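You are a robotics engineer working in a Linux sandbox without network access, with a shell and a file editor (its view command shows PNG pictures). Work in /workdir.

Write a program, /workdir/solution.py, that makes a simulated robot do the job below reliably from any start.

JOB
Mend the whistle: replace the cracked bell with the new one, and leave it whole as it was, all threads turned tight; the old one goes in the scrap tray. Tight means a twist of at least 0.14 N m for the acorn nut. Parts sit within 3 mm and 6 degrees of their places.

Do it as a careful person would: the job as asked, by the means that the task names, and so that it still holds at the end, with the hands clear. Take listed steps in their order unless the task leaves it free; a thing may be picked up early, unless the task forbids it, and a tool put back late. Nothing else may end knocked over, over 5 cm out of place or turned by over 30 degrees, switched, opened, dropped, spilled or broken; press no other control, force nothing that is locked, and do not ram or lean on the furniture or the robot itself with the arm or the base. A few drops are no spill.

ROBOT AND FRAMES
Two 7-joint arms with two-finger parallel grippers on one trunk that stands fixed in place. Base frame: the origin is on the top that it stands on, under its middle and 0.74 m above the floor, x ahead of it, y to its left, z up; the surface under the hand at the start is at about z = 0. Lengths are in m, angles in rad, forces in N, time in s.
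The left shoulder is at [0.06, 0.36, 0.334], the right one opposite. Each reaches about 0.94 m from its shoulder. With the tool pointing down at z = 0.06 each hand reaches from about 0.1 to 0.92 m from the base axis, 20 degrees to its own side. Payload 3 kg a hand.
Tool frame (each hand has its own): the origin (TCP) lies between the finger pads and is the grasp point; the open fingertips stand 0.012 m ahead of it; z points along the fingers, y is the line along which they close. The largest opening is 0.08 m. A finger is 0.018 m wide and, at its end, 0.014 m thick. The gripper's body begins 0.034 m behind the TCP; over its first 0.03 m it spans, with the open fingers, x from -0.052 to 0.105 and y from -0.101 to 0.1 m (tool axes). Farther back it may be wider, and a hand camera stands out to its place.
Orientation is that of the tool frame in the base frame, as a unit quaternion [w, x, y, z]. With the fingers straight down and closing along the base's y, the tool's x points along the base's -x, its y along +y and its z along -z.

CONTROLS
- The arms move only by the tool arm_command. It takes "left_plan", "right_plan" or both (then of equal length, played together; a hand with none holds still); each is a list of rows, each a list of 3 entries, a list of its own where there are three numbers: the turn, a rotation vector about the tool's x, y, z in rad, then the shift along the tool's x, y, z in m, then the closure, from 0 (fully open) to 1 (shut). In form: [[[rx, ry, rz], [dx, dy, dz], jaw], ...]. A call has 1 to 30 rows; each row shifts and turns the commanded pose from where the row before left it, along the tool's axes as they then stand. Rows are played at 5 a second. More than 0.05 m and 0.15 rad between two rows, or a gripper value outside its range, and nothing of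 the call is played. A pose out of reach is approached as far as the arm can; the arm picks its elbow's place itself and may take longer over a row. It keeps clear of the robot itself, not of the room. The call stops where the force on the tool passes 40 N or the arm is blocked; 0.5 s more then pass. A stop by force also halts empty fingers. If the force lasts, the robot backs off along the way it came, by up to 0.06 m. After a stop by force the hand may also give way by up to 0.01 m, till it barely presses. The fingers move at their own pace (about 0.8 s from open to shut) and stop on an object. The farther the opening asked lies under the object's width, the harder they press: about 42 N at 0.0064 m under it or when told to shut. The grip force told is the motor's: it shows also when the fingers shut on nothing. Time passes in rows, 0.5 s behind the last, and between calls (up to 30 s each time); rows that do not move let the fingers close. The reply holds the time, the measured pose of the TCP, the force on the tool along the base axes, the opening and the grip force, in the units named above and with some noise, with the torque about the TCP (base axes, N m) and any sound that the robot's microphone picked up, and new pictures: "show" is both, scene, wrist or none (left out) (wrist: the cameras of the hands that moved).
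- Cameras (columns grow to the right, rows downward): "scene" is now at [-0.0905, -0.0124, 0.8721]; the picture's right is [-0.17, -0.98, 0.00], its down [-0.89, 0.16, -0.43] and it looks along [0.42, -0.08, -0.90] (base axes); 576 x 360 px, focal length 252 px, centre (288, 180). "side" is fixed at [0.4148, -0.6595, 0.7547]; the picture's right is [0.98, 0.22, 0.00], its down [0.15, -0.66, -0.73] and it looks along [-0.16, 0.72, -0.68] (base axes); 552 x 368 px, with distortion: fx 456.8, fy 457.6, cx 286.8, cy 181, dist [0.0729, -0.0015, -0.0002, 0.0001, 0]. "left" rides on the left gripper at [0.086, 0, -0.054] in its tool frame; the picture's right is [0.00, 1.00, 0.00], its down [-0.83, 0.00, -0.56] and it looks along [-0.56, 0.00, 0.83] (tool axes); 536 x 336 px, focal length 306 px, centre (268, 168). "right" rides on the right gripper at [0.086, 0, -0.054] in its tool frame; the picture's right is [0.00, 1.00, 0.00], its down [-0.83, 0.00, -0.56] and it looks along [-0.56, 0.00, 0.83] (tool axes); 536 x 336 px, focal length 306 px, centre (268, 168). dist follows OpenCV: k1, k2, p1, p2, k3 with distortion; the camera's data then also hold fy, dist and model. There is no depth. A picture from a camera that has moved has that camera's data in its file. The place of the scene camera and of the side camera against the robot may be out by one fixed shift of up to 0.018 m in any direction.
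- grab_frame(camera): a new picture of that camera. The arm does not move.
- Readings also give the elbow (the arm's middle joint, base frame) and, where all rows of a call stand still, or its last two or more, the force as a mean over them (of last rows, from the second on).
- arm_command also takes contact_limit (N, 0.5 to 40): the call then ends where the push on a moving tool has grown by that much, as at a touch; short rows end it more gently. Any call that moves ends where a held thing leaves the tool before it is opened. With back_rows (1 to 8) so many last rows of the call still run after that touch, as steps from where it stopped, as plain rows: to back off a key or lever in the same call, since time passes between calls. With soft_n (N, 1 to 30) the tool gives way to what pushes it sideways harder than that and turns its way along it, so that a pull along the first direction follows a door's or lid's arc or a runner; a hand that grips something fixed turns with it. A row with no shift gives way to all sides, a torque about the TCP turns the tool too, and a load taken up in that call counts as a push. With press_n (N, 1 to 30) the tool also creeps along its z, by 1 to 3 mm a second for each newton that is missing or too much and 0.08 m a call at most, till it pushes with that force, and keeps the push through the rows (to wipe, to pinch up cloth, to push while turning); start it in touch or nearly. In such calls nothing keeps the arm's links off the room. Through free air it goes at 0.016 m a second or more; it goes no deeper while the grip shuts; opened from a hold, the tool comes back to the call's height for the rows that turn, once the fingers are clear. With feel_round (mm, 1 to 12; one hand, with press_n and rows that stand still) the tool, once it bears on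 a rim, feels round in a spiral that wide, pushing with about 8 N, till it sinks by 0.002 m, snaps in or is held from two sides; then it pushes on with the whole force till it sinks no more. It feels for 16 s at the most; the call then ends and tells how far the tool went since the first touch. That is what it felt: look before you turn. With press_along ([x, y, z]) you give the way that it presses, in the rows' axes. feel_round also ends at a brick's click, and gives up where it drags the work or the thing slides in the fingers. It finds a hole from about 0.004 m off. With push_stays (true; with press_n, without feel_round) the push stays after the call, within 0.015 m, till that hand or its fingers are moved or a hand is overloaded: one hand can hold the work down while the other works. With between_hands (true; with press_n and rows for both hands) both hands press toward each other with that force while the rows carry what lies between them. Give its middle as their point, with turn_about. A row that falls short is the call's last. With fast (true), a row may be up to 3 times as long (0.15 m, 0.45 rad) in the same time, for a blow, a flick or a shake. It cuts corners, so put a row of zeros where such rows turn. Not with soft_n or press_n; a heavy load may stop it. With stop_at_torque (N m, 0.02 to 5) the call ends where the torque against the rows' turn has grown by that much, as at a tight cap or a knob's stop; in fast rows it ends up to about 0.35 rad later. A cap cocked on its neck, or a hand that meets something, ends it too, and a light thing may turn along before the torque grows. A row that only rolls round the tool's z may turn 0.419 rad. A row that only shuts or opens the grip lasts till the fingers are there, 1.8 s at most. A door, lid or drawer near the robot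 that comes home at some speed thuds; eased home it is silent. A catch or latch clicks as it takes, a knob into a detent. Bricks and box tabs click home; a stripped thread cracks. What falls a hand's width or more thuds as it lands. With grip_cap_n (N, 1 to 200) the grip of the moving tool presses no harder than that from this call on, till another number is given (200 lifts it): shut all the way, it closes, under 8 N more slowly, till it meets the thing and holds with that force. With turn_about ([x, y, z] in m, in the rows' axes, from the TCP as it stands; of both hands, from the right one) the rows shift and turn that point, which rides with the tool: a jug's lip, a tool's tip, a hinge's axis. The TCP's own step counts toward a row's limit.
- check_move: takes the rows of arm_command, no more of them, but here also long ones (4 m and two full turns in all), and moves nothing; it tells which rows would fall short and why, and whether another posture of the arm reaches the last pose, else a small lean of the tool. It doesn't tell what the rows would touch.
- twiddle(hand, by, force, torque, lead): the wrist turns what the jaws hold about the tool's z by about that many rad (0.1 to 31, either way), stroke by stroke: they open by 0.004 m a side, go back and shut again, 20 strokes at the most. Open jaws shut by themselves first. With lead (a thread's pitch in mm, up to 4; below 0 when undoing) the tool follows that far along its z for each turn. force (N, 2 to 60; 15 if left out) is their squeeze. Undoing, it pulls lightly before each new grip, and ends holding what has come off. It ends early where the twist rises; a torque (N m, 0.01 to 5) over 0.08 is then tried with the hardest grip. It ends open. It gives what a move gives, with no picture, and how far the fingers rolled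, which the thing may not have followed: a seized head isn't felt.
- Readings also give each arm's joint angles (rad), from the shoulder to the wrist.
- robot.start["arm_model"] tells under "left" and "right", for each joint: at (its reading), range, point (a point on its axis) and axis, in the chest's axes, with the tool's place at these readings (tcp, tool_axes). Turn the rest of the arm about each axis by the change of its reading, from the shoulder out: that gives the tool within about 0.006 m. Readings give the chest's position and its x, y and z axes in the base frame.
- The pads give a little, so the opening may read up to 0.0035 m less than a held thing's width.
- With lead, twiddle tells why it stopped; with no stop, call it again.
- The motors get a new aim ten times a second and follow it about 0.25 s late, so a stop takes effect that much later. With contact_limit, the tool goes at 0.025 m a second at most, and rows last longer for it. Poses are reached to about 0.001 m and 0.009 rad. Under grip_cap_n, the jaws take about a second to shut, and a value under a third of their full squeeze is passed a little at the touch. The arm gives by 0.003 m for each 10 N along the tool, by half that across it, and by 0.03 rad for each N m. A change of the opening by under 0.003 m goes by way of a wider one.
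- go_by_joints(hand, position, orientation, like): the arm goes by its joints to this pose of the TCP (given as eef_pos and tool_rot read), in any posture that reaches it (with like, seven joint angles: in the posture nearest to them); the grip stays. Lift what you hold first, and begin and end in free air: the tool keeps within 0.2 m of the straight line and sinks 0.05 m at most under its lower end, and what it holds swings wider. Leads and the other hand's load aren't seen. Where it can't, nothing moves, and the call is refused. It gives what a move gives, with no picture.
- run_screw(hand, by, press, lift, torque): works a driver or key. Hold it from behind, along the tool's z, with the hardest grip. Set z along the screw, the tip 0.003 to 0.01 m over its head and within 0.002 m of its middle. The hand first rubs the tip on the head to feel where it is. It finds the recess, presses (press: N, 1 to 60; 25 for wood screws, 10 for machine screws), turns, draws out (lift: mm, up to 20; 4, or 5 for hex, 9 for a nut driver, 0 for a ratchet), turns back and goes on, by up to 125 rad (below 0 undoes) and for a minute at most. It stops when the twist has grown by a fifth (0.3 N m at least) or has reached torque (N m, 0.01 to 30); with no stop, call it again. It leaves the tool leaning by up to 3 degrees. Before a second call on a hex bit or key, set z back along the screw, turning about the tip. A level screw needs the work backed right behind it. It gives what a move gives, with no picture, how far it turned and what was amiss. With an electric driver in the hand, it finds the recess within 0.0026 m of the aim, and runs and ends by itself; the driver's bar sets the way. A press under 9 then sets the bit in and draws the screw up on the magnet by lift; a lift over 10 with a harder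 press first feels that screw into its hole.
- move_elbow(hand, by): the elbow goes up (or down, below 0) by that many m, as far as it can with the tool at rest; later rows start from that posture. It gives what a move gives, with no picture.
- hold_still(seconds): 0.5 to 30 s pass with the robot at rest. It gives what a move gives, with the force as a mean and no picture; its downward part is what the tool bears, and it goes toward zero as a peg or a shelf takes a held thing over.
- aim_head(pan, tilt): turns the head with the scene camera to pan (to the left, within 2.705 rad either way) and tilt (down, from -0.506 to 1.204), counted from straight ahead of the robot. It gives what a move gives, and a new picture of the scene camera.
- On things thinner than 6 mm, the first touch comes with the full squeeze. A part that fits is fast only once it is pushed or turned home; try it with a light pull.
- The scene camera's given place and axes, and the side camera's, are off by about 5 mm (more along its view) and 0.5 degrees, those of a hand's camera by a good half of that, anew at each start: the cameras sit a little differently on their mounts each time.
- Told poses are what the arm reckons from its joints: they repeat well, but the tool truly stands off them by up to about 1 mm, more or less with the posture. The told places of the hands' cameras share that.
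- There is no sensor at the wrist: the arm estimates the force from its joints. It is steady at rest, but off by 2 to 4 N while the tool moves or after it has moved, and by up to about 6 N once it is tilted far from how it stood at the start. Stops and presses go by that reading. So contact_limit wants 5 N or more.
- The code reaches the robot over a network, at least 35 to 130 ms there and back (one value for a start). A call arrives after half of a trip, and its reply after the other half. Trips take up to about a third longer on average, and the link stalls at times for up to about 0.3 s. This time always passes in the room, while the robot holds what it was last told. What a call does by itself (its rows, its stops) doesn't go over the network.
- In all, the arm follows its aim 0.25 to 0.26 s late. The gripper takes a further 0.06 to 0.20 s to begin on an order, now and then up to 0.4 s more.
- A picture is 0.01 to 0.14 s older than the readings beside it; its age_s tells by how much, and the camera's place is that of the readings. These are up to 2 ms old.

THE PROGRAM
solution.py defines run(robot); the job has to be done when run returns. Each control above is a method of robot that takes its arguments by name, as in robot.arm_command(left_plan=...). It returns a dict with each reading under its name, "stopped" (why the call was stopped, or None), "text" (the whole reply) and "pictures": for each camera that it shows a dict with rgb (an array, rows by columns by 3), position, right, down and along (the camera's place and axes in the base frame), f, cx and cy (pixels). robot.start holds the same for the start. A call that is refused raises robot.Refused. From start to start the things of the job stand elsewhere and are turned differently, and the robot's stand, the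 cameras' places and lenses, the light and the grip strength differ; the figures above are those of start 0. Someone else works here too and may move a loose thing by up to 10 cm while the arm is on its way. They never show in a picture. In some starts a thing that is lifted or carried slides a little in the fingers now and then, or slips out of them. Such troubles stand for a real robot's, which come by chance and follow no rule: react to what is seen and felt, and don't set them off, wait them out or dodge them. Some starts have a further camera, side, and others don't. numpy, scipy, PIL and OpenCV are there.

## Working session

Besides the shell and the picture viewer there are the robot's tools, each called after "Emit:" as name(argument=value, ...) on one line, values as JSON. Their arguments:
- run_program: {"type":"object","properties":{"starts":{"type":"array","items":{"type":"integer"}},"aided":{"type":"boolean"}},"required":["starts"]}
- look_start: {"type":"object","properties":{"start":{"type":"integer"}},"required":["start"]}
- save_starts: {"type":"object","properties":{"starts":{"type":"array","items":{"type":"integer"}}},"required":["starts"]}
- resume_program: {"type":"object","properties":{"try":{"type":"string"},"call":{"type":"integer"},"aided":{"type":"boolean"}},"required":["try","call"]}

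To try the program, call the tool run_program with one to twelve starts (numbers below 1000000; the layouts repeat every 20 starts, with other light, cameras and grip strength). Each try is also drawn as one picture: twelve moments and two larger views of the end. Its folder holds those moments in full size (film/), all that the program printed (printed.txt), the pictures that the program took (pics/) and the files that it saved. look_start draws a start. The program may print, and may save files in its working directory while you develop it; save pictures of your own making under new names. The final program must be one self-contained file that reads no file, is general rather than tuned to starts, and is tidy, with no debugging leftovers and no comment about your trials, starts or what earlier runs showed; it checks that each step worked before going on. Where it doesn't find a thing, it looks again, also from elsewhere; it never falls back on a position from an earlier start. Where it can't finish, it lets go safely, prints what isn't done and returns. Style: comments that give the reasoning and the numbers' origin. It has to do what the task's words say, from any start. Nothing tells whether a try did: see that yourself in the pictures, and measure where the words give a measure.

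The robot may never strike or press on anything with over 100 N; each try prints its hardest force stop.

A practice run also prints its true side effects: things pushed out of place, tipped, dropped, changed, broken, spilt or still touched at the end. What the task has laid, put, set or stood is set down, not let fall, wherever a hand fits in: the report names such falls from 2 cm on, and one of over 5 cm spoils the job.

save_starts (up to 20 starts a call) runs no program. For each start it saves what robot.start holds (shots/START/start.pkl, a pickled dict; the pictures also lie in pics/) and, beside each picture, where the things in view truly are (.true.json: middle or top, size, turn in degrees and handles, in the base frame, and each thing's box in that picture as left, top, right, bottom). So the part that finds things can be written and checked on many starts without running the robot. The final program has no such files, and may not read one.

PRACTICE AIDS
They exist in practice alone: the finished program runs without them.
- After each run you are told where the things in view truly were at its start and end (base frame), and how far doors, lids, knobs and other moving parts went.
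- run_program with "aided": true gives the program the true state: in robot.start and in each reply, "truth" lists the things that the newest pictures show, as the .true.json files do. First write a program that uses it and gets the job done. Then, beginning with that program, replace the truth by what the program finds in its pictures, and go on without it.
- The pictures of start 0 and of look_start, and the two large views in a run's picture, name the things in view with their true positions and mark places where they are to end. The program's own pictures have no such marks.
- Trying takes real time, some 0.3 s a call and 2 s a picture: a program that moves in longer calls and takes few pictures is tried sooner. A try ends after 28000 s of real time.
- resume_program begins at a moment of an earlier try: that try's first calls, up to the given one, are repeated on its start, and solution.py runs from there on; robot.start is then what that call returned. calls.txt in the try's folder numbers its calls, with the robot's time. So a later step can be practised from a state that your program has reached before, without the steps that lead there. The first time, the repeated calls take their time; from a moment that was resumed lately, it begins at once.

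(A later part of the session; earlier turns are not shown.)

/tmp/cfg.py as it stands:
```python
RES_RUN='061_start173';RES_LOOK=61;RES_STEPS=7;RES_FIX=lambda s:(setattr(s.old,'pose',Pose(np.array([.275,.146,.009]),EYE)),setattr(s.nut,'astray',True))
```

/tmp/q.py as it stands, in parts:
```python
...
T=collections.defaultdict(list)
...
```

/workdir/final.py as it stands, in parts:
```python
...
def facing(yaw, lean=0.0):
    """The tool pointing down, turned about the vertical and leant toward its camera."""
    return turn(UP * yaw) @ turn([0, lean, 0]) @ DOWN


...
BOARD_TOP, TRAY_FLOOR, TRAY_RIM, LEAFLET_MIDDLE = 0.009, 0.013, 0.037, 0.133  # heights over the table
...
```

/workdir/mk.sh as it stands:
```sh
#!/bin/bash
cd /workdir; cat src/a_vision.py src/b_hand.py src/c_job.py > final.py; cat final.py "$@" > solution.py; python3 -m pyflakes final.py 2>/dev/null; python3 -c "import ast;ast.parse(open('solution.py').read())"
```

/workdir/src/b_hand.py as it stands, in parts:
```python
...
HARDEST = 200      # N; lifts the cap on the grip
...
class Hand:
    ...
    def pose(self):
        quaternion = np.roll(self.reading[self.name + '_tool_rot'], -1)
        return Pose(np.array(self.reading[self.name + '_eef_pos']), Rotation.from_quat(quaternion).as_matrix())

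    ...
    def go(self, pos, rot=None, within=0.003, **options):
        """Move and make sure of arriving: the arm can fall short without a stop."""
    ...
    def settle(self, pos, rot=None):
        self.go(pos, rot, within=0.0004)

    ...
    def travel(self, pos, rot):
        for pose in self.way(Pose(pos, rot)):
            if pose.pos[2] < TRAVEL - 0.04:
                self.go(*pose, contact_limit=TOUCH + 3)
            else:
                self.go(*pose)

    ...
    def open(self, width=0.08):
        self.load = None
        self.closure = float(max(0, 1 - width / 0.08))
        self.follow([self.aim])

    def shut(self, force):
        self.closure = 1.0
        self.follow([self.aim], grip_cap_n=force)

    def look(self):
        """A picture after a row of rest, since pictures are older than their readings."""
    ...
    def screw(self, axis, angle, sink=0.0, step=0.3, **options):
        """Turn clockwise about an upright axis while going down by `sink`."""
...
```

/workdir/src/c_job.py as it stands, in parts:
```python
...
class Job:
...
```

Emit:
run_program(starts=[1000,1001,1002,1003,1004,1005,1006,1007,1008,1009], aided=false)

```text
start 1000: the program ran to its end; ended at 829 s after 648 calls; force stops 0; side effects: none; picture: runs/065_start1000/film.png
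truly, at the start (base frame, m): new bell middle [0.321, 0.167, 0.036], turned 61.0 degrees; lock collar middle [0.36, 0.02, 0.147], turned -90.0 degrees; acorn nut middle [0.36, 0.02, 0.167], turned -90.0 degrees; cracked bell middle [0.36, 0.02, 0.116], turned -90.0 degrees; scrap tray top [0.35, -0.13, 0.013], turned 90.0 degrees; leaflet middle [0.584, -0.082, 0.133], turned -88.0 degrees; whistle body middle [0.36, 0.019, 0.085], turned -90.0 degrees
truly, at the end (base frame, m): new bell middle [0.359, 0.019, 0.116], turned 34.0 degrees; lock collar middle [0.359, 0.019, 0.147], turned -106.0 degrees; acorn nut middle [0.359, 0.019, 0.167], turned 25.0 degrees; cracked bell middle [0.35, -0.129, 0.04], turned -67.0 degrees; scrap tray top [0.35, -0.13, 0.013], turned 90.0 degrees
The whistle is mended.

start 1001: the program ran to its end; ended at 901 s after 679 calls; force stops 0; side effects: none; picture: runs/065_start1001/film.png
truly, at the start (base frame, m): new bell middle [0.323, 0.314, 0.036], turned 28.0 degrees; lock collar middle [0.36, 0.12, 0.147], turned -90.0 degrees; acorn nut middle [0.36, 0.12, 0.167], turned -90.0 degrees; cracked bell middle [0.36, 0.12, 0.116], turned -90.0 degrees; scrap tray top [0.35, -0.03, 0.013], turned 90.0 degrees; leaflet middle [0.587, 0.097, 0.133], turned -94.0 degrees; scrap tray middle [0.35, -0.03, 0.023], turned -90.0 degrees; whistle body middle [0.36, 0.119, 0.085], turned -90.0 degrees; whistle board middle [0.35, 0.12, 0.005], turned -90.0 degrees
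truly, at the end (base frame, m): new bell middle [0.36, 0.12, 0.116], turned -10.0 degrees; lock collar middle [0.36, 0.12, 0.147], turned 175.0 degrees; acorn nut middle [0.36, 0.12, 0.167], turned 7.0 degrees; cracked bell middle [0.349, -0.031, 0.04], turned -67.0 degrees; scrap tray top [0.35, -0.03, 0.013], turned 90.0 degrees
Trouble: the new bell is not where it was.
The whistle is mended.

start 1002: the program ran to its end; ended at 861 s after 654 calls; force stops 0; side effects: none; picture: runs/065_start1002/film.png
truly, at the start (base frame, m): new bell middle [0.376, 0.206, 0.036], turned -106.0 degrees; lock collar middle [0.31, 0.07, 0.147], turned -90.0 degrees; acorn nut middle [0.31, 0.07, 0.167], turned -90.0 degrees; cracked bell middle [0.31, 0.07, 0.116], turned -90.0 degrees; scrap tray top [0.3, -0.08, 0.013], turned 90.0 degrees; leaflet middle [0.547, 0.078, 0.133], turned -82.0 degrees; scrap tray middle [0.3, -0.08, 0.023], turned -90.0 degrees; whistle body middle [0.31, 0.069, 0.085], turned -90.0 degrees; whistle board middle [0.3, 0.07, 0.005], turned -90.0 degrees
truly, at the end (base frame, m): new bell middle [0.31, 0.07, 0.116], turned -131.0 degrees; lock collar middle [0.31, 0.07, 0.147], turned -161.0 degrees; acorn nut middle [0.31, 0.07, 0.167], turned 24.0 degrees; cracked bell middle [0.3, -0.078, 0.04], turned -67.0 degrees; scrap tray top [0.3, -0.08, 0.013], turned 90.0 degrees
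The whistle is mended.

start 1003: the program ran to its end; ended at 974 s after 699 calls; force stops 0; side effects: none; picture: runs/065_start1003/film.png
truly, at the start (base frame, m): new bell middle [0.184, 0.168, 0.036], turned 73.0 degrees; lock collar middle [0.26, 0.07, 0.147], turned -90.0 degrees; acorn nut middle [0.26, 0.07, 0.167], turned -90.0 degrees; cracked bell middle [0.26, 0.07, 0.116], turned -90.0 degrees; scrap tray top [0.25, -0.08, 0.013], turned 90.0 degrees; leaflet middle [0.477, 0.027, 0.133], turned -93.0 degrees; whistle body middle [0.26, 0.069, 0.085], turned -90.0 degrees; scrap tray middle [0.25, -0.08, 0.023], turned -90.0 degrees
truly, at the end (base frame, m): new bell middle [0.26, 0.07, 0.116], turned 59.0 degrees; lock collar middle [0.26, 0.07, 0.147], turned -47.0 degrees; acorn nut middle [0.259, 0.07, 0.167], turned 5.0 degrees; cracked bell middle [0.249, -0.079, 0.04], turned -67.0 degrees; scrap tray top [0.25, -0.08, 0.013], turned 90.0 degrees
Trouble: the lock collar slipped out of the fingers.
The whistle is mended.

start 1004: the program ran to its end; ended at 806 s after 625 calls; force stops 0; side effects: none; picture: runs/065_start1004/film.png
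truly, at the start (base frame, m): new bell middle [0.369, 0.185, 0.036], turned -175.0 degrees; lock collar middle [0.36, 0.02, 0.147], turned -90.0 degrees; acorn nut middle [0.36, 0.02, 0.167], turned -90.0 degrees; cracked bell middle [0.36, 0.02, 0.116], turned -90.0 degrees; scrap tray top [0.35, -0.13, 0.013], turned 90.0 degrees; leaflet middle [0.58, 0.047, 0.133], turned -94.0 degrees; scrap tray middle [0.35, -0.13, 0.023], turned -90.0 degrees; whistle body middle [0.36, 0.019, 0.085], turned -90.0 degrees
truly, at the end (base frame, m): new bell middle [0.36, 0.02, 0.116], turned 160.0 degrees; lock collar middle [0.36, 0.02, 0.147], turned 0.0 degrees; acorn nut middle [0.36, 0.02, 0.167], turned 22.0 degrees; cracked bell middle [0.35, -0.129, 0.04], turned -66.0 degrees; scrap tray top [0.35, -0.13, 0.013], turned 90.0 degrees
The whistle is mended.

start 1005: the program ran to its end; ended at 910 s after 679 calls; force stops 0; side effects: none; picture: runs/065_start1005/film.png
truly, at the start (base frame, m): new bell middle [0.349, 0.24, 0.036], turned 144.0 degrees; lock collar middle [0.36, 0.02, 0.147], turned -90.0 degrees; acorn nut middle [0.36, 0.02, 0.167], turned -90.0 degrees; cracked bell middle [0.36, 0.02, 0.116], turned -90.0 degrees; scrap tray top [0.35, -0.13, 0.013], turned 90.0 degrees; leaflet middle [0.585, 0.053, 0.133], turned -95.0 degrees; scrap tray middle [0.35, -0.13, 0.023], turned -90.0 degrees; whistle body middle [0.36, 0.019, 0.085], turned -90.0 degrees; whistle board middle [0.35, 0.02, 0.005], turned -90.0 degrees
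truly, at the end (base frame, m): new bell middle [0.359, 0.02, 0.116], turned 118.0 degrees; lock collar middle [0.359, 0.019, 0.147], turned -105.0 degrees; acorn nut middle [0.359, 0.019, 0.167], turned 22.0 degrees; cracked bell middle [0.349, -0.129, 0.04], turned -67.0 degrees; scrap tray top [0.35, -0.13, 0.013], turned 90.0 degrees
Trouble: the acorn nut is not where it was.
The whistle is mended.

start 1006: the program ran to its end; ended at 1118 s after 775 calls; force stops 0; side effects: none; picture: runs/065_start1006/film.png
truly, at the start (base frame, m): new bell middle [0.369, 0.118, 0.036], turned 115.0 degrees; lock collar middle [0.36, -0.08, 0.147], turned -90.0 degrees; acorn nut middle [0.36, -0.08, 0.167], turned -90.0 degrees; cracked bell middle [0.36, -0.08, 0.116], turned -90.0 degrees; scrap tray top [0.35, -0.23, 0.013], turned 90.0 degrees; leaflet middle [0.573, -0.206, 0.133], turned -87.0 degrees
truly, at the end (base frame, m): new bell middle [0.361, -0.08, 0.116], turned 138.0 degrees; lock collar middle [0.361, -0.079, 0.147], turned -93.0 degrees; acorn nut middle [0.36, -0.08, 0.167], turned 91.0 degrees; cracked bell middle [0.352, -0.227, 0.04], turned -68.0 degrees; scrap tray top [0.35, -0.23, 0.013], turned 90.0 degrees; leaflet middle [0.573, -0.206, 0.133], turned -87.0 degrees; scrap tray middle [0.35, -0.23, 0.023], turned -90.0 degrees
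Trouble: the new bell slipped out of the fingers.
Trouble: the acorn nut slipped out of the fingers.
The whistle is mended.

start 1007: the program ran to its end; ended at 861 s after 661 calls; force stops 0; side effects: none; picture: runs/065_start1007/film.png
truly, at the start (base frame, m): new bell middle [0.312, 0.233, 0.036], turned -141.0 degrees; lock collar middle [0.26, 0.07, 0.147], turned -90.0 degrees; acorn nut middle [0.26, 0.07, 0.167], turned -90.0 degrees; cracked bell middle [0.26, 0.07, 0.116], turned -90.0 degrees; scrap tray top [0.25, -0.08, 0.013], turned 90.0 degrees; leaflet middle [0.465, -0.009, 0.133], turned -90.0 degrees; scrap tray middle [0.25, -0.08, 0.023], turned -90.0 degrees; whistle body middle [0.26, 0.069, 0.085], turned -90.0 degrees; whistle board middle [0.25, 0.07, 0.005], turned -90.0 degrees
truly, at the end (base frame, m): new bell middle [0.259, 0.07, 0.116], turned -167.0 degrees; lock collar middle [0.259, 0.069, 0.147], turned 105.0 degrees; acorn nut middle [0.258, 0.07, 0.167], turned 35.0 degrees; cracked bell middle [0.249, -0.082, 0.04], turned -67.0 degrees; scrap tray top [0.25, -0.08, 0.013], turned 90.0 degrees
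The whistle is mended.

start 1008: the program ran to its end; ended at 909 s after 691 calls; force stops 0; side effects: none; picture: runs/065_start1008/film.png
truly, at the start (base frame, m): new bell middle [0.273, 0.135, 0.036], turned 79.0 degrees; lock collar middle [0.21, -0.03, 0.147], turned -90.0 degrees; acorn nut middle [0.21, -0.03, 0.167], turned -90.0 degrees; cracked bell middle [0.21, -0.03, 0.116], turned -90.0 degrees; scrap tray top [0.2, -0.18, 0.013], turned 90.0 degrees; leaflet middle [0.445, 0.035, 0.133], turned -99.0 degrees; whistle body middle [0.21, -0.031, 0.085], turned -90.0 degrees
truly, at the end (base frame, m): new bell middle [0.209, -0.031, 0.116], turned 53.0 degrees; lock collar middle [0.209, -0.031, 0.147], turned -95.0 degrees; acorn nut middle [0.209, -0.031, 0.167], turned 16.0 degrees; cracked bell middle [0.201, -0.18, 0.04], turned -111.0 degrees; scrap tray top [0.2, -0.18, 0.013], turned 90.0 degrees
The whistle is mended.

start 1009: the program ran to its end; ended at 930 s after 681 calls; force stops 0; side effects: none; picture: runs/065_start1009/film.png
truly, at the start (base frame, m): new bell middle [0.217, -0.017, 0.036], turned -102.0 degrees; lock collar middle [0.31, -0.08, 0.147], turned -90.0 degrees; acorn nut middle [0.31, -0.08, 0.167], turned -90.0 degrees; cracked bell middle [0.31, -0.08, 0.116], turned -90.0 degrees; scrap tray top [0.3, -0.23, 0.013], turned 90.0 degrees; leaflet middle [0.532, -0.015, 0.133], turned -90.0 degrees; whistle body middle [0.31, -0.081, 0.085], turned -90.0 degrees; scrap tray middle [0.3, -0.23, 0.023], turned -90.0 degrees; whistle board middle [0.3, -0.08, 0.005], turned -90.0 degrees
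truly, at the end (base frame, m): new bell middle [0.309, -0.081, 0.116], turned -133.0 degrees; lock collar middle [0.309, -0.081, 0.147], turned -86.0 degrees; acorn nut middle [0.308, -0.082, 0.167], turned 3.0 degrees; cracked bell middle [0.302, -0.226, 0.04], turned -111.0 degrees; scrap tray top [0.3, -0.23, 0.013], turned 90.0 degrees; scrap tray middle [0.3, -0.23, 0.023], turned -90.0 degrees
The whistle is mended.
```

View /workdir/runs/065_start1006/film.png

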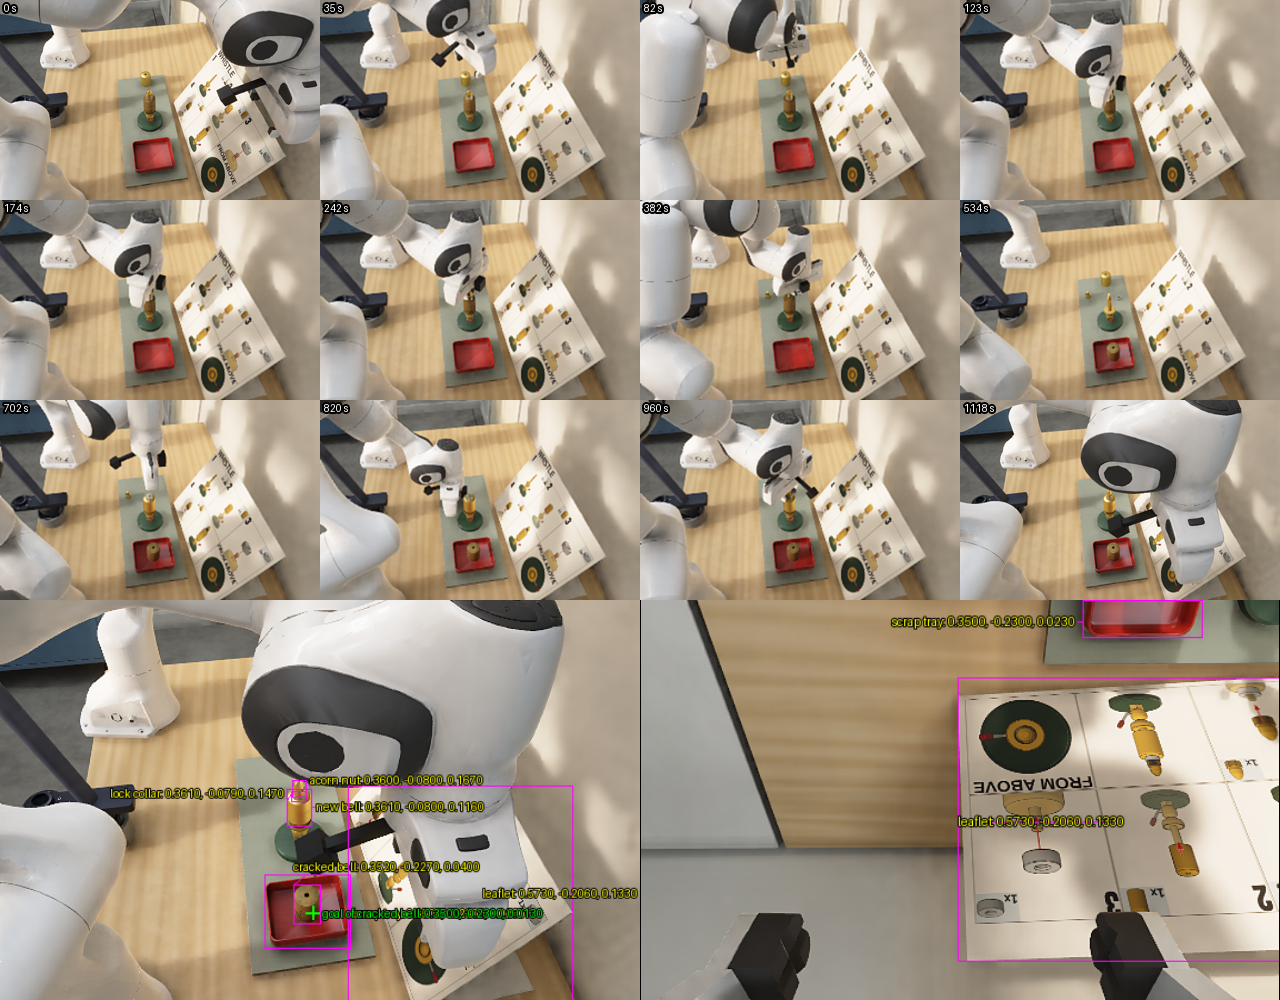

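```bash
cd /workdir; cp final.py good_065.py; ls runs/065_start1006 runs/065_start1006/film; ls runs/065_start1006/pics | tail -5
```

```text
runs/065_start1006:
calls.txt
film
film.png
pics
printed.txt
solution.py

runs/065_start1006/film:
00_0s.png
01_35s.png
02_82s.png
03_123s.png
04_174s.png
05_242s.png
06_382s.png
07_534s.png
08_702s.png
09_820s.png
10_960s.png
11_1118s.png
814_right.png
823_right.json
823_right.png
827_right.json
827_right.png
```

```bash
cd /workdir; cat > dev/tq.py <<'E'

# ---- measure the nut's twist at the end of a try
def run(robot):
    job=Job(robot);h=min(job.hands,key=lambda h:abs(h.pose.pos[1]));job.hand=h
    W=np.array(TQ_W);T={}
    def truth():
        h.look();T.update({t['name']:t for t in h.reading['truth'] if 'centre' in t})
    h.travel(np.r_[W,0.21],facing(h.middle+0.3));truth();c=np.array(T['acorn nut']['centre'])
    p=np.r_[c[:2],BOARD_TOP+job.nut.seat+job.nut.grip];h.open(0.036)
    def sweep(sign,n):
        out=[]
        for k in range(n):
            h.screw(h.aim.pos,sign*0.02,step=0.05);r=robot.hold_still(seconds=0.6);out.append(r[h.name+'_moment'][2])
        return np.array(out)
    def rel(): truth();return (T['acorn nut']['yaw']-T['whistle body']['yaw'])%360
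    np.set_printoptions(precision=2,suppress=True,linewidth=200)
    for sign in (1,-1):
        h.go(p,facing(h.middle+0.3));h.screw(h.aim.pos,-sign*0.2);h.screw(h.aim.pos,sign*0.2);base=sweep(sign,6)
        h.go(p,facing(h.middle+0.3));h.screw(h.aim.pos,-sign*0.2);h.screw(h.aim.pos,sign*0.2);h.settle(p);a=rel();h.shut(HARDEST)
        m=sweep(sign,14);print('sign',sign,'grip',h.reading[h.name+'_finger_force'],'base %.2f'%base.mean(),'twist',m-base.mean(),'rel',a,'->',rel());h.open(0.036)
E
echo "TQ_W=(0.359,0.019)" > /tmp/cfg.py; ./mk.sh /tmp/cfg.py dev/tq.py; tail -1 runs/065_start1000/calls.txt; tail -1 runs/065_start1006/calls.txt; tail -1 runs/065_start1005/calls.txt
```

```text
648 828.9 s arm_command
775 1117.6 s arm_command
679 909.7 s arm_command
```

Emit:
resume_program(try="065_start1000", call=648, aided=true)

```text
start 1000: the program ran to its end; ended at 937 s after 111 calls; force stops 0; side effects: none; picture: runs/066_start1000/film.png
truly, at the start (base frame, m): new bell middle [0.321, 0.167, 0.036], turned 61.0 degrees; lock collar middle [0.36, 0.02, 0.147], turned -90.0 degrees; acorn nut middle [0.36, 0.02, 0.167], turned -90.0 degrees; cracked bell middle [0.36, 0.02, 0.116], turned -90.0 degrees; scrap tray top [0.35, -0.13, 0.013], turned 90.0 degrees; leaflet middle [0.584, -0.082, 0.133], turned -88.0 degrees; whistle body middle [0.36, 0.019, 0.085], turned -90.0 degrees
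truly, at the end (base frame, m): new bell middle [0.359, 0.019, 0.116], turned 34.0 degrees; lock collar middle [0.359, 0.019, 0.147], turned -105.0 degrees; acorn nut middle [0.359, 0.019, 0.167], turned 26.0 degrees; cracked bell middle [0.35, -0.129, 0.04], turned -67.0 degrees; scrap tray top [0.35, -0.13, 0.013], turned 90.0 degrees; whistle body middle [0.359, 0.018, 0.085], turned -93.0 degrees; whistle board middle [0.35, 0.02, 0.005], turned -90.0 degrees; scrap tray middle [0.35, -0.13, 0.023], turned -90.0 degrees; leaflet middle [0.584, -0.082, 0.133], turned -88.0 degrees
sign 1 grip 39.1 base 0.03 twist [0.16 0.13 0.14 0.09 0.16 0.16 0.16 0.2  0.12 0.18 0.21 0.09 0.09 0.05] rel 118.0 -> 114.0
sign -1 grip 38.5 base 0.16 twist [-0.08 -0.21 -0.09 -0.19 -0.14 -0.21 -0.12 -0.25 -0.15 -0.16  0.02 -0.05 -0.11 -0.12] rel 114.0 -> 119.0
```

Emit:
resume_program(try="065_start1005", call=679, aided=true)

```text
start 1005: the program ran to its end; ended at 1017 s after 110 calls; force stops 0; side effects: none; picture: runs/067_start1005/film.png
truly, at the start (base frame, m): new bell middle [0.349, 0.24, 0.036], turned 144.0 degrees; lock collar middle [0.36, 0.02, 0.147], turned -90.0 degrees; acorn nut middle [0.36, 0.02, 0.167], turned -90.0 degrees; cracked bell middle [0.36, 0.02, 0.116], turned -90.0 degrees; scrap tray top [0.35, -0.13, 0.013], turned 90.0 degrees; leaflet middle [0.585, 0.053, 0.133], turned -95.0 degrees; scrap tray middle [0.35, -0.13, 0.023], turned -90.0 degrees; whistle body middle [0.36, 0.019, 0.085], turned -90.0 degrees; whistle board middle [0.35, 0.02, 0.005], turned -90.0 degrees
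truly, at the end (base frame, m): new bell middle [0.359, 0.019, 0.116], turned 119.0 degrees; lock collar middle [0.359, 0.019, 0.147], turned -104.0 degrees; acorn nut middle [0.359, 0.019, 0.167], turned 24.0 degrees; cracked bell middle [0.349, -0.129, 0.04], turned -67.0 degrees; scrap tray top [0.35, -0.13, 0.013], turned 90.0 degrees; whistle body middle [0.359, 0.018, 0.085], turned -91.0 degrees; whistle board middle [0.35, 0.02, 0.005], turned -90.0 degrees; scrap tray middle [0.35, -0.13, 0.023], turned -90.0 degrees; leaflet middle [0.585, 0.053, 0.133], turned -95.0 degrees
sign 1 grip 27.9 base 0.11 twist [ 0.01 -0.06 -0.02  0.01 -0.01  0.02  0.09  0.03  0.07  0.05 -0.03 -0.05 -0.    0.04] rel 113.0 -> 114.0
sign -1 grip 27.6 base -0.00 twist [ 0.02  0.03  0.08 -0.05 -0.15 -0.12 -0.1  -0.02 -0.13 -0.06 -0.11 -0.11 -0.06 -0.07] rel 114.0 -> 115.0
```

```bash
cd /workdir; ls -lt dev | tail -70 | awk '{print $8,$9}' | tr '\n' ' '; echo; grep -l -i "moment\|torque" dev/* runs/*/printed.txt runs/*/solution.py 2>/dev/null | head -40; ls *.md *.txt 2>/dev/null
```

```text
  12:54 tq.py 12:27 z2.py 12:13 res.py 12:13 probe.py 11:37 sight.py 11:37 sight_data.py 11:12 z.py 11:06 ins3.py 09:37 rise2.py 09:01 slip.py 08:59 rise.py 08:13 ins2.py 08:12 ins.py 08:08 reg.py 08:05 sight2.py 05:50 y.py 05:40 e2.sh 03:42 ev.sh 01:50 touch2.py 00:53 touch.py 00:48 mc.py 00:40 x.py 00:40 sub.py 00:37 vw.py 21:45 sum.py 20:58 surv.py 20:51 inh.py 20:50 prof2.py 20:48 prof.py 20:37 log.py 20:31 aided.py 20:23 base.py 
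dev/aided.py
dev/tq.py
runs/002_start0/printed.txt
runs/003_start0/printed.txt
runs/004_start0/printed.txt
runs/005_start0/printed.txt
runs/006_start0/printed.txt
runs/010_start1/printed.txt
runs/012_start0/printed.txt
runs/013_start12/printed.txt
runs/013_start2/printed.txt
runs/013_start9/printed.txt
runs/022_start5/printed.txt
runs/038_start6/printed.txt
runs/003_start0/solution.py
runs/006_start0/solution.py
runs/010_start0/solution.py
runs/010_start1/solution.py
runs/011_start0/solution.py
runs/012_start0/solution.py
runs/013_start12/solution.py
runs/013_start2/solution.py
runs/013_start3/solution.py
runs/013_start9/solution.py
runs/015_start2/solution.py
runs/015_start24/solution.py
runs/015_start25/solution.py
runs/015_start26/solution.py
runs/015_start27/solution.py
runs/015_start9/solution.py
runs/016_start2/solution.py
runs/017_start2/solution.py
runs/018_start2/solution.py
runs/019_start3/solution.py
runs/019_start8/solution.py
runs/019_start9/solution.py
runs/020_start0/solution.py
runs/020_start2/solution.py
runs/021_start1/solution.py
runs/021_start3/solution.py
```

```bash
cd /workdir; for r in 004_start0 005_start0 006_start0 012_start0 022_start5 038_start6; do echo "== $r"; wc -l runs/$r/printed.txt; done; cut -c1-220 runs/022_start5/printed.txt | head -50; echo; cut -c1-220 runs/038_start6/printed.txt | head -30; ls runs | sed 's/_start.*//' | uniq -c | awk '{printf "%s:%s ",$2,$1}'
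```

```text
== 004_start0
46 runs/004_start0/printed.txt
== 005_start0
34 runs/005_start0/printed.txt
== 006_start0
58 runs/006_start0/printed.txt
== 012_start0
50 runs/012_start0/printed.txt
== 022_start5
27 runs/022_start5/printed.txt
== 038_start6
21 runs/038_start6/printed.txt
start open 41.7 tcp [ 349.6 -129.1   55.8] bell [0.35, -0.129, 0.041] -89.0 1 F [0.8, 1.0, -2.4] 17.7
open open 43.3 tcp [ 349.1 -128.9   55.7] bell [0.349, -0.129, 0.041] -89.0 3 F [0.5, 0.2, 0.1] 0.2
open open 46.3 tcp [ 349.1 -128.9   55.7] bell [0.349, -0.13, 0.041] -89.0 3 F [1.0, 0.7, -0.5] 0.1
open open 62.2 tcp [ 349.1 -128.8   55.7] bell [0.349, -0.138, 0.041] -89.0 3 F [1.1, 0.9, -0.3] 0.0
down3 open 62.3 tcp [ 349.5 -128.6   55.3] bell [0.349, -0.138, 0.041] -89.0 3 F [0.2, 0.1, 10.3] 0.6
up3 open 62.3 tcp [ 349.6 -128.6   55.6] bell [0.349, -0.138, 0.041] -89.0 3 F [0.9, 0.0, 1.2] 0.1
up5 open 62.3 tcp [ 349.  -128.9   59.8] bell [0.349, -0.139, 0.045] -89.0 3 F [0.2, 0.6, -2.6] 0.0
t: 355.9
left_eef_pos: [0.4, 0.5498, 0.3996]
left_tool_rot: [0.0, 0.0, 1.0, 0.0]
left_force: [0.1, -0.1, 0.2]
left_moment: [-0.03, 0.05, 0.01]
left_grip_width: 0.0799
left_finger_force: 0.1
left_joint angles: [-0.157, -0.559, -0.297, 2.417, -0.162, 1.267, -0.361]
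left_elbow: [-0.0433, 0.3678, 0.644]
right_eef_pos: [0.349, -0.1289, 0.0598]
right_tool_rot: [0.005, 0.001, 1.0, 0.001]
right_force: [0.2, 0.6, -2.6]
right_moment: [-0.02, 0.1, -0.06]
right_grip_width: 0.0623
right_finger_force: 0.0
right_joint angles: [-0.426, 0.34, 0.887, 2.726, -0.97, 0.321, 1.377]
right_elbow: [0.2271, -0.366, 0.6151]
right joints allow a turn about the tool's z of: [2.269, -5.236]
chest position: [0.0001, 0.0, 0.334]
chest axes: [[1.0, 0.0, 0.0], [0.0, 1.0, 0.0], [0.0, 0.0, 1.0]]

park [0.3  0.88 0.4 ] [-0.16  0.07 -1.    1.85  0.06  1.26 -0.18] [0.1129, 0.4391, 0.6469]
every row is in reach t: 26.1
left_eef_pos: [0.3004, 0.8799, 0.4005]
left_tool_rot: [0.001, -0.479, 0.878, 0.0]
left_force: [-0.1, -0.6, 0.3]
left_moment: [0.22, -0.22, 0.23]
left_grip_width: 0.08
left_finger_force: 0.0
left_joint angles: [-0.162, 0.065, -1.0, 1.848, 0.058, 1.258, -0.18]
left_elbow: [0.1129, 0.4391, 0.64
(0.172, 0.156) [(0, 'every', [1, 1], None), (1.7, 'every', [0, 1], None), (3.2, 'every', [0, 1], None)]
(0.19, 0.2) [(0, 'every', [1, 1], None), (1.7, 'every', [1, 0], None), (3.2, 'every', [0, 0], None)]
(0.23, 0.24) [(0, 'right', [6, 1], None), (1.7, 'every', [0, 0], None), (3.2, 'every', [0, 1], None)]
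park [-0.    0.92  0.4 ] [-0.37  0.03 -1.32  1.88  0.03  1.26  0.  ] [0.0579, 0.445, 0.6491]
(0.172, 0.156) [(0, 'every', [0, 0], None), (1.7, 'every', [1, 0], None), (3.2, 'right', [7, 0], None)]
(0.19, 0.2) [(0, 'every', [0, 0], None), (1.7, 'every', [1, 1], None), (3.2, 'right', [13, 147], None)]
(0.23, 0.24) [(0, 'right', [22, 100], None), (1.7, 'right', [11, 107], None), (3.2, 'every', [1, 125], None)]
park [-0.2   0.86  0.4 ] [-0.4  -0.16 -1.58  1.88 -0.17  1.26  0.07] [-0.0199, 0.416, 0.6459]
(0.172, 0.156) [(0, 'every', [1, 0], None), (1.7, 'every', [1, 1], None), (3.2, 'right', [8, 0], None)]
(0.19, 0.2) [(0, 'every', [1, 0], None), (1.7, 'every', [0, 0], None), (3.2, 'right', [13, 146], None)]
(0.23, 0.24) [(0, 'right', [20, 100], None), (1.7, 'right', [12, 108], None), (3.2, 'every', [0, 116], None)]
002:1 003:1 004:1 005:1 006:1 007:1 008:1 009:1 010:2 011:1 012:1 013:4 014:1 015:6 016:1 017:1 018:1 019:3 020:2 021:6 022:1 023:1 024:1 025:1 026:10 027:2 028:1 029:1 030:1 031:2 032:1 033:1 034:1 035:1 036:1 037:4 038:1 039:4 040:1 041:3 042:3 043:10 044:4 045:1 046:1 047:1 048:8 049:12 050:1 051:1 052:1 053:12 054:1 055:1 056:1 057:1 058:12 059:4 060:4 061:8 062:1 063:1 064:6 065:10 066:1 067:1 
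```

```bash
cd /workdir; for r in 006_start0 007_start0 008_start* 009_start*; do for d in runs/$r; do echo "== $d"; cut -c1-200 $d/printed.txt | tail -22; done; done 2>&1 | head -110
```

```text
== runs/006_start0
go [0.403  0.139  0.0825] -> [0.4024 0.1394 0.0829] None
go [0.403  0.139  0.0225] -> [0.403  0.1384 0.022 ] None
   t: 290.6 | eef_pos: [0.403, 0.1384, 0.0217] | tool_rot: [-0.001, -0.003, 1.0, 0.002] | force: [-0.6, -0.6, -0.7] | mean force: [-0.69, -0.79, -0.75] | moment: [0.18, -0.01, -0.01] | grip_width: 0.0
      [('acor', [0.401, 0.137, 0.024], -102.0, 0)]
go [0.401  0.139  0.0525] -> [0.4006 0.139  0.0532] None
   t: 291.4 | eef_pos: [0.4006, 0.139, 0.0532] | tool_rot: [0.001, 0.001, 1.0, 0.001] | force: [0.5, 0.9, -0.6] | moment: [0.06, 0.1, -0.18] | grip_width: 0.0209 | finger_force: 42.2 | stops so far: 2
      [('acor', [0.398, 0.138, 0.056], -103.0, 0)]
go [0.401 0.139 0.24 ] -> [0.4012 0.1395 0.2403] None
go [0.36   0.0205 0.22  ] -> [0.3606 0.0212 0.2199] None
go [0.36   0.0205 0.18  ] -> [0.3596 0.0209 0.18  ] None
   t: 296.0 | eef_pos: [0.3596, 0.0209, 0.18] | tool_rot: [-0.003, -0.004, 1.0, 0.0] | force: [-2.4, -1.0, -0.8] | moment: [0.18, -0.24, 0.04] | grip_width: 0.0209 | finger_force: 41.5 | stops so far:
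      [('acor', [0.357, 0.02, 0.183], -102.0, 0)]
go [0.36   0.0205 0.16  ] -> [0.3607 0.0208 0.1717] stopped in row 1 (left hand): the force on the tool changed by as much as was asked; the commanded pose now lies on the row's line, as far along as 
   t: 297.2 | eef_pos: [0.3607, 0.0208, 0.1717] | tool_rot: [0.001, 0.0, 1.0, 0.0] | force: [2.5, 0.5, -2.1] | moment: [0.09, -0.18, 0.03] | grip_width: 0.0209 | finger_force: 41.3 | stops so far: 2, 
      [('acor', [0.358, 0.019, 0.175], -103.0, 1)]
   t: 316.3 | eef_pos: [0.3588, 0.0204, 0.1703] | tool_rot: [-0.001, 1.0, 0.0, 0.003] | force: [-1.7, -1.2, -1.9] | mean force: [-1.13, -1.0, -1.98] | moment: [0.31, -0.16, 0.02] | grip_width: 0.0332 
      [('acor', [0.359, 0.019, 0.173], -102.0, 0)]
   t: 378.2 | eef_pos: [0.3589, 0.0202, 0.1666] | tool_rot: [-0.006, 0.906, -0.424, 0.001] | force: [-2.2, 0.0, 0.4] | mean force: [-2.06, -0.01, 0.44] | moment: [0.07, -0.31, -0.06] | grip_width: 0.0
      [('acor', [0.359, 0.019, 0.17], 28.0, 0)]
   t: 440.1 | eef_pos: [0.3598, 0.0195, 0.1632] | tool_rot: [0.0, 0.904, -0.427, 0.005] | force: [-0.9, -1.1, -0.2] | mean force: [-1.23, -0.75, 0.01] | moment: [0.19, -0.18, -0.08] | grip_width: 0.03
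      [('acor', [0.359, 0.019, 0.167], -66.0, 0)]
go [0.3598 0.0195 0.2332] -> [0.3593 0.0189 0.2338] None
== runs/007_start0
[0.  0.4 0. ] err [-0.1 -0.1  0.3] [ 0.11  0.   -0.  ] [0.0, -0.3, -0.3] 16.7
[0.  0.4 0. ] err [-0.1 -0.5  0.2] [ 0.11  0.   -0.  ] [0.1, -0.4, -0.1] 17.7
[0.  0.4 0. ] err [ 0.  -0.   0.2] [0.11 0.   0.11] [-0.5, -0.7, -0.5] 18.7
[  0.   0. -10.] err [0.1 0.1 0.2] [0.11 0.   0.11] [-1.0, 0.4, 0.0] 19.9
[  0.   0. -10.] err [ 0.1 -0.  -0.2] [0.11 0.   0.11] [-1.0, 0.4, -1.1] 21.0
[  0.   0. -10.] err [ 0.2  0.1 -0.2] [0.11 0.   0.11] [-1.3, -1.2, -0.6] 22.2
[  0.   0. 100.] err [ 1.  -0.2 -0.2] [-0.    0.11 -0.  ] [-0.8, -1.3, -1.8] 24.2
left
0.1 --  --  ok  --  ok  --  --  --  --  --  -- 
0.15 --  --  ok  ok  ok  --  --  --  --  --  -- 
0.2 --  ok  ok  ok  ok  --  --  --  --  --  -- 
0.3 ok  ok  ok  ok  ok  ok  ok  ok  --  --  -- 
0.45 --  --  ok  ok  ok  ok  ok  ok  ok  ok  ok 
right
0.1 --  --  ok  --  --  --  --  --  --  --  -- 
0.15 --  --  ok  --  --  --  --  --  --  --  -- 
0.2 --  --  ok  --  --  --  --  --  --  --  -- 
0.3 --  ok  ok  --  --  --  --  --  --  --  -- 
0.45 ok  ok  ok  --  --  --  --  --  --  --  -- 
left hand would fall short: row 1, 2 (row 1: the arm would meet the robot's body; short by 0.04 m and 0.0 rad; no clear posture reaches the last pose from here)
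left hand would fall short: row 2 (row 2: the arm would meet the robot's body; short by 0.14 m and 0.0 rad; no clear posture reaches the last pose from here; it does with the tool turned by [-0.367, 0
right hand would fall short: row 1, 2 (row 1: the arm would meet the other arm; short by 0.404 m and 0.0 rad; no clear posture reaches the last pose from here)
== runs/008_start0
go [ 0.4  -0.55  0.4 ] -> [ 0.3995 -0.5498  0.3994] None
go [0.36 0.1  0.35] -> [0.3596 0.1001 0.3502] None
left yaws -90 -45 0 45 90 (mirrored for right)
      -0.35 -0.30 -0.20 -0.10  0.00  0.10  0.15  0.20  0.25  0.30  0.35
 0.12 ----- ----- ----- ooo-- -o--- ooooo ----- ----- ----- ----- -----
 0.16 ----- ----- ----- oooo- oooo- ooooo ----- ----- ----- ----- -----
 0.20 ----- ----- o-o-- oooo- oooo- ooooo ----- ----- ----- ----- -----
 0.25 ----- -o--- oooo- ooooo ooooo ooooo ooooo ----- ----- ----- -----
 0.30 oooo- oooo- oooo- ooooo ooooo ooooo ooooo ooooo --o-o ----- -----
 0.45 ----- oooo- ooooo ooooo ooooo ooooo ooooo ooooo ooooo ooooo ooooo
go [0.4  0.55 0.4 ] -> [0.4024 0.5502 0.3991] None
go [ 0.36 -0.1   0.35] -> [ 0.36   -0.1003  0.3478] None
right yaws -90 -45 0 45 90 (mirrored for right)
       0.35  0.30  0.20  0.10  0.00 -0.10 -0.15 -0.20 -0.25 -0.30 -0.35
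 0.12 ----- ----- ----- ooo-- -o--- -oooo ----- ----- ----- ----- -----
 0.16 ----- ----- ----- oooo- oooo- ooooo ----- ----- ----- ----- -----
 0.20 ----- ----- ooo-- oooo- oooo- ooooo ----- ----- ----- ----- -----
 0.25 -o--- -o--- oooo- ooooo ooooo ooooo ooooo ----- ----- ----- -----
 0.30 oooo- oooo- oooo- ooooo ooooo ooooo ooooo ooooo o-ooo ----- -----
 0.45 ----- oooo- ooooo ooooo ooooo ooooo ooooo ooooo ooooo ooooo ooooo
== runs/009_start0
go [ 0.36 -0.1   0.35] -> [ 0.3596 -0.1004  0.35  ] None
go [0.4  0.55 0.4 ] -> [0.3991 0.5502 0.4004] None
         0.15    0.18    0.21    0.24    0.27    0.30
 0.15 oooAAoo JooAAAo AAAAAAA AAAAAAA AAAAAAA AAAAAAA
 0.18 ooooooo ooooAAo AAobAAA AAAbAAA AAAAAAA AAAAAAA
 0.21 ooooooo ooooooo booooAo aboobAA AAAbbAA AAAAaAA
 0.24 ooooooo ooooooo ooooooo ooooooo abbobbo Abbobbb
 0.27 ooooooo ooooooo ooooooo ooooooo ooooooo aoooooo
go [0.25 0.8  0.4 ] -> [0.2514 0.7995 0.4019] None
         0.15    0.18    0.21    0.24    0.27    0.30
 0.15 oooAAoo JoAAAAo AAAAAAA AAAAAAA AAAAAAA AAAAAAA
 0.18 ooooAoo AooAAAo AAoAAAA AAAAAAA AAAAAAA AAAAAAA
 0.21 ooooooo ooooAoo boooAAo aAAoAAA AAAbAAA AAAAAAA
 0.24 ooooooo ooooooo ooooooo aooooAo abbobAA AabobbA
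 0.27 ooooooo ooooooo ooooooo ooooooo aoooooo aoooooo
```

```bash
cd /workdir; for d in runs/011* runs/012* runs/014* runs/016* runs/017* runs/018*; do echo "== $d $(wc -l < $d/printed.txt)"; grep -i -E "twist|torq|mz|grip|rel" $d/printed.txt | cut -c1-180 | tail -14; done 2>&1 | head -100
```

```text
== runs/011_start0 53
grip [0.3603 0.0197 0.166 ] yaw 0.0 [0.77, -0.31, 0.82] -0.11 nut -90.0 0.167 body -90.0 [0.36, 0.019, 0.085] 0.0211
regrip [0.3592 0.0201 0.1654] yaw -0.1 [0.16, 0.32, -0.93] -0.07 nut -95.0 0.167 body -90.0 [0.36, 0.019, 0.085] 0.0211
regrip [0.3597 0.0206 0.1654] yaw 0.0 [0.46, -1.18, -0.65] -0.1 nut -98.0 0.167 body -91.0 [0.36, 0.02, 0.085] 0.0211
== runs/012_start0 50
   stop 263.9 [0.3601 0.0203 0.1664] stopped in row 5 (right hand): the torque grew by the amount asked; th []
== runs/014_start3 24
== runs/016_start2 2
== runs/017_start2 7
== runs/018_start2 11
```

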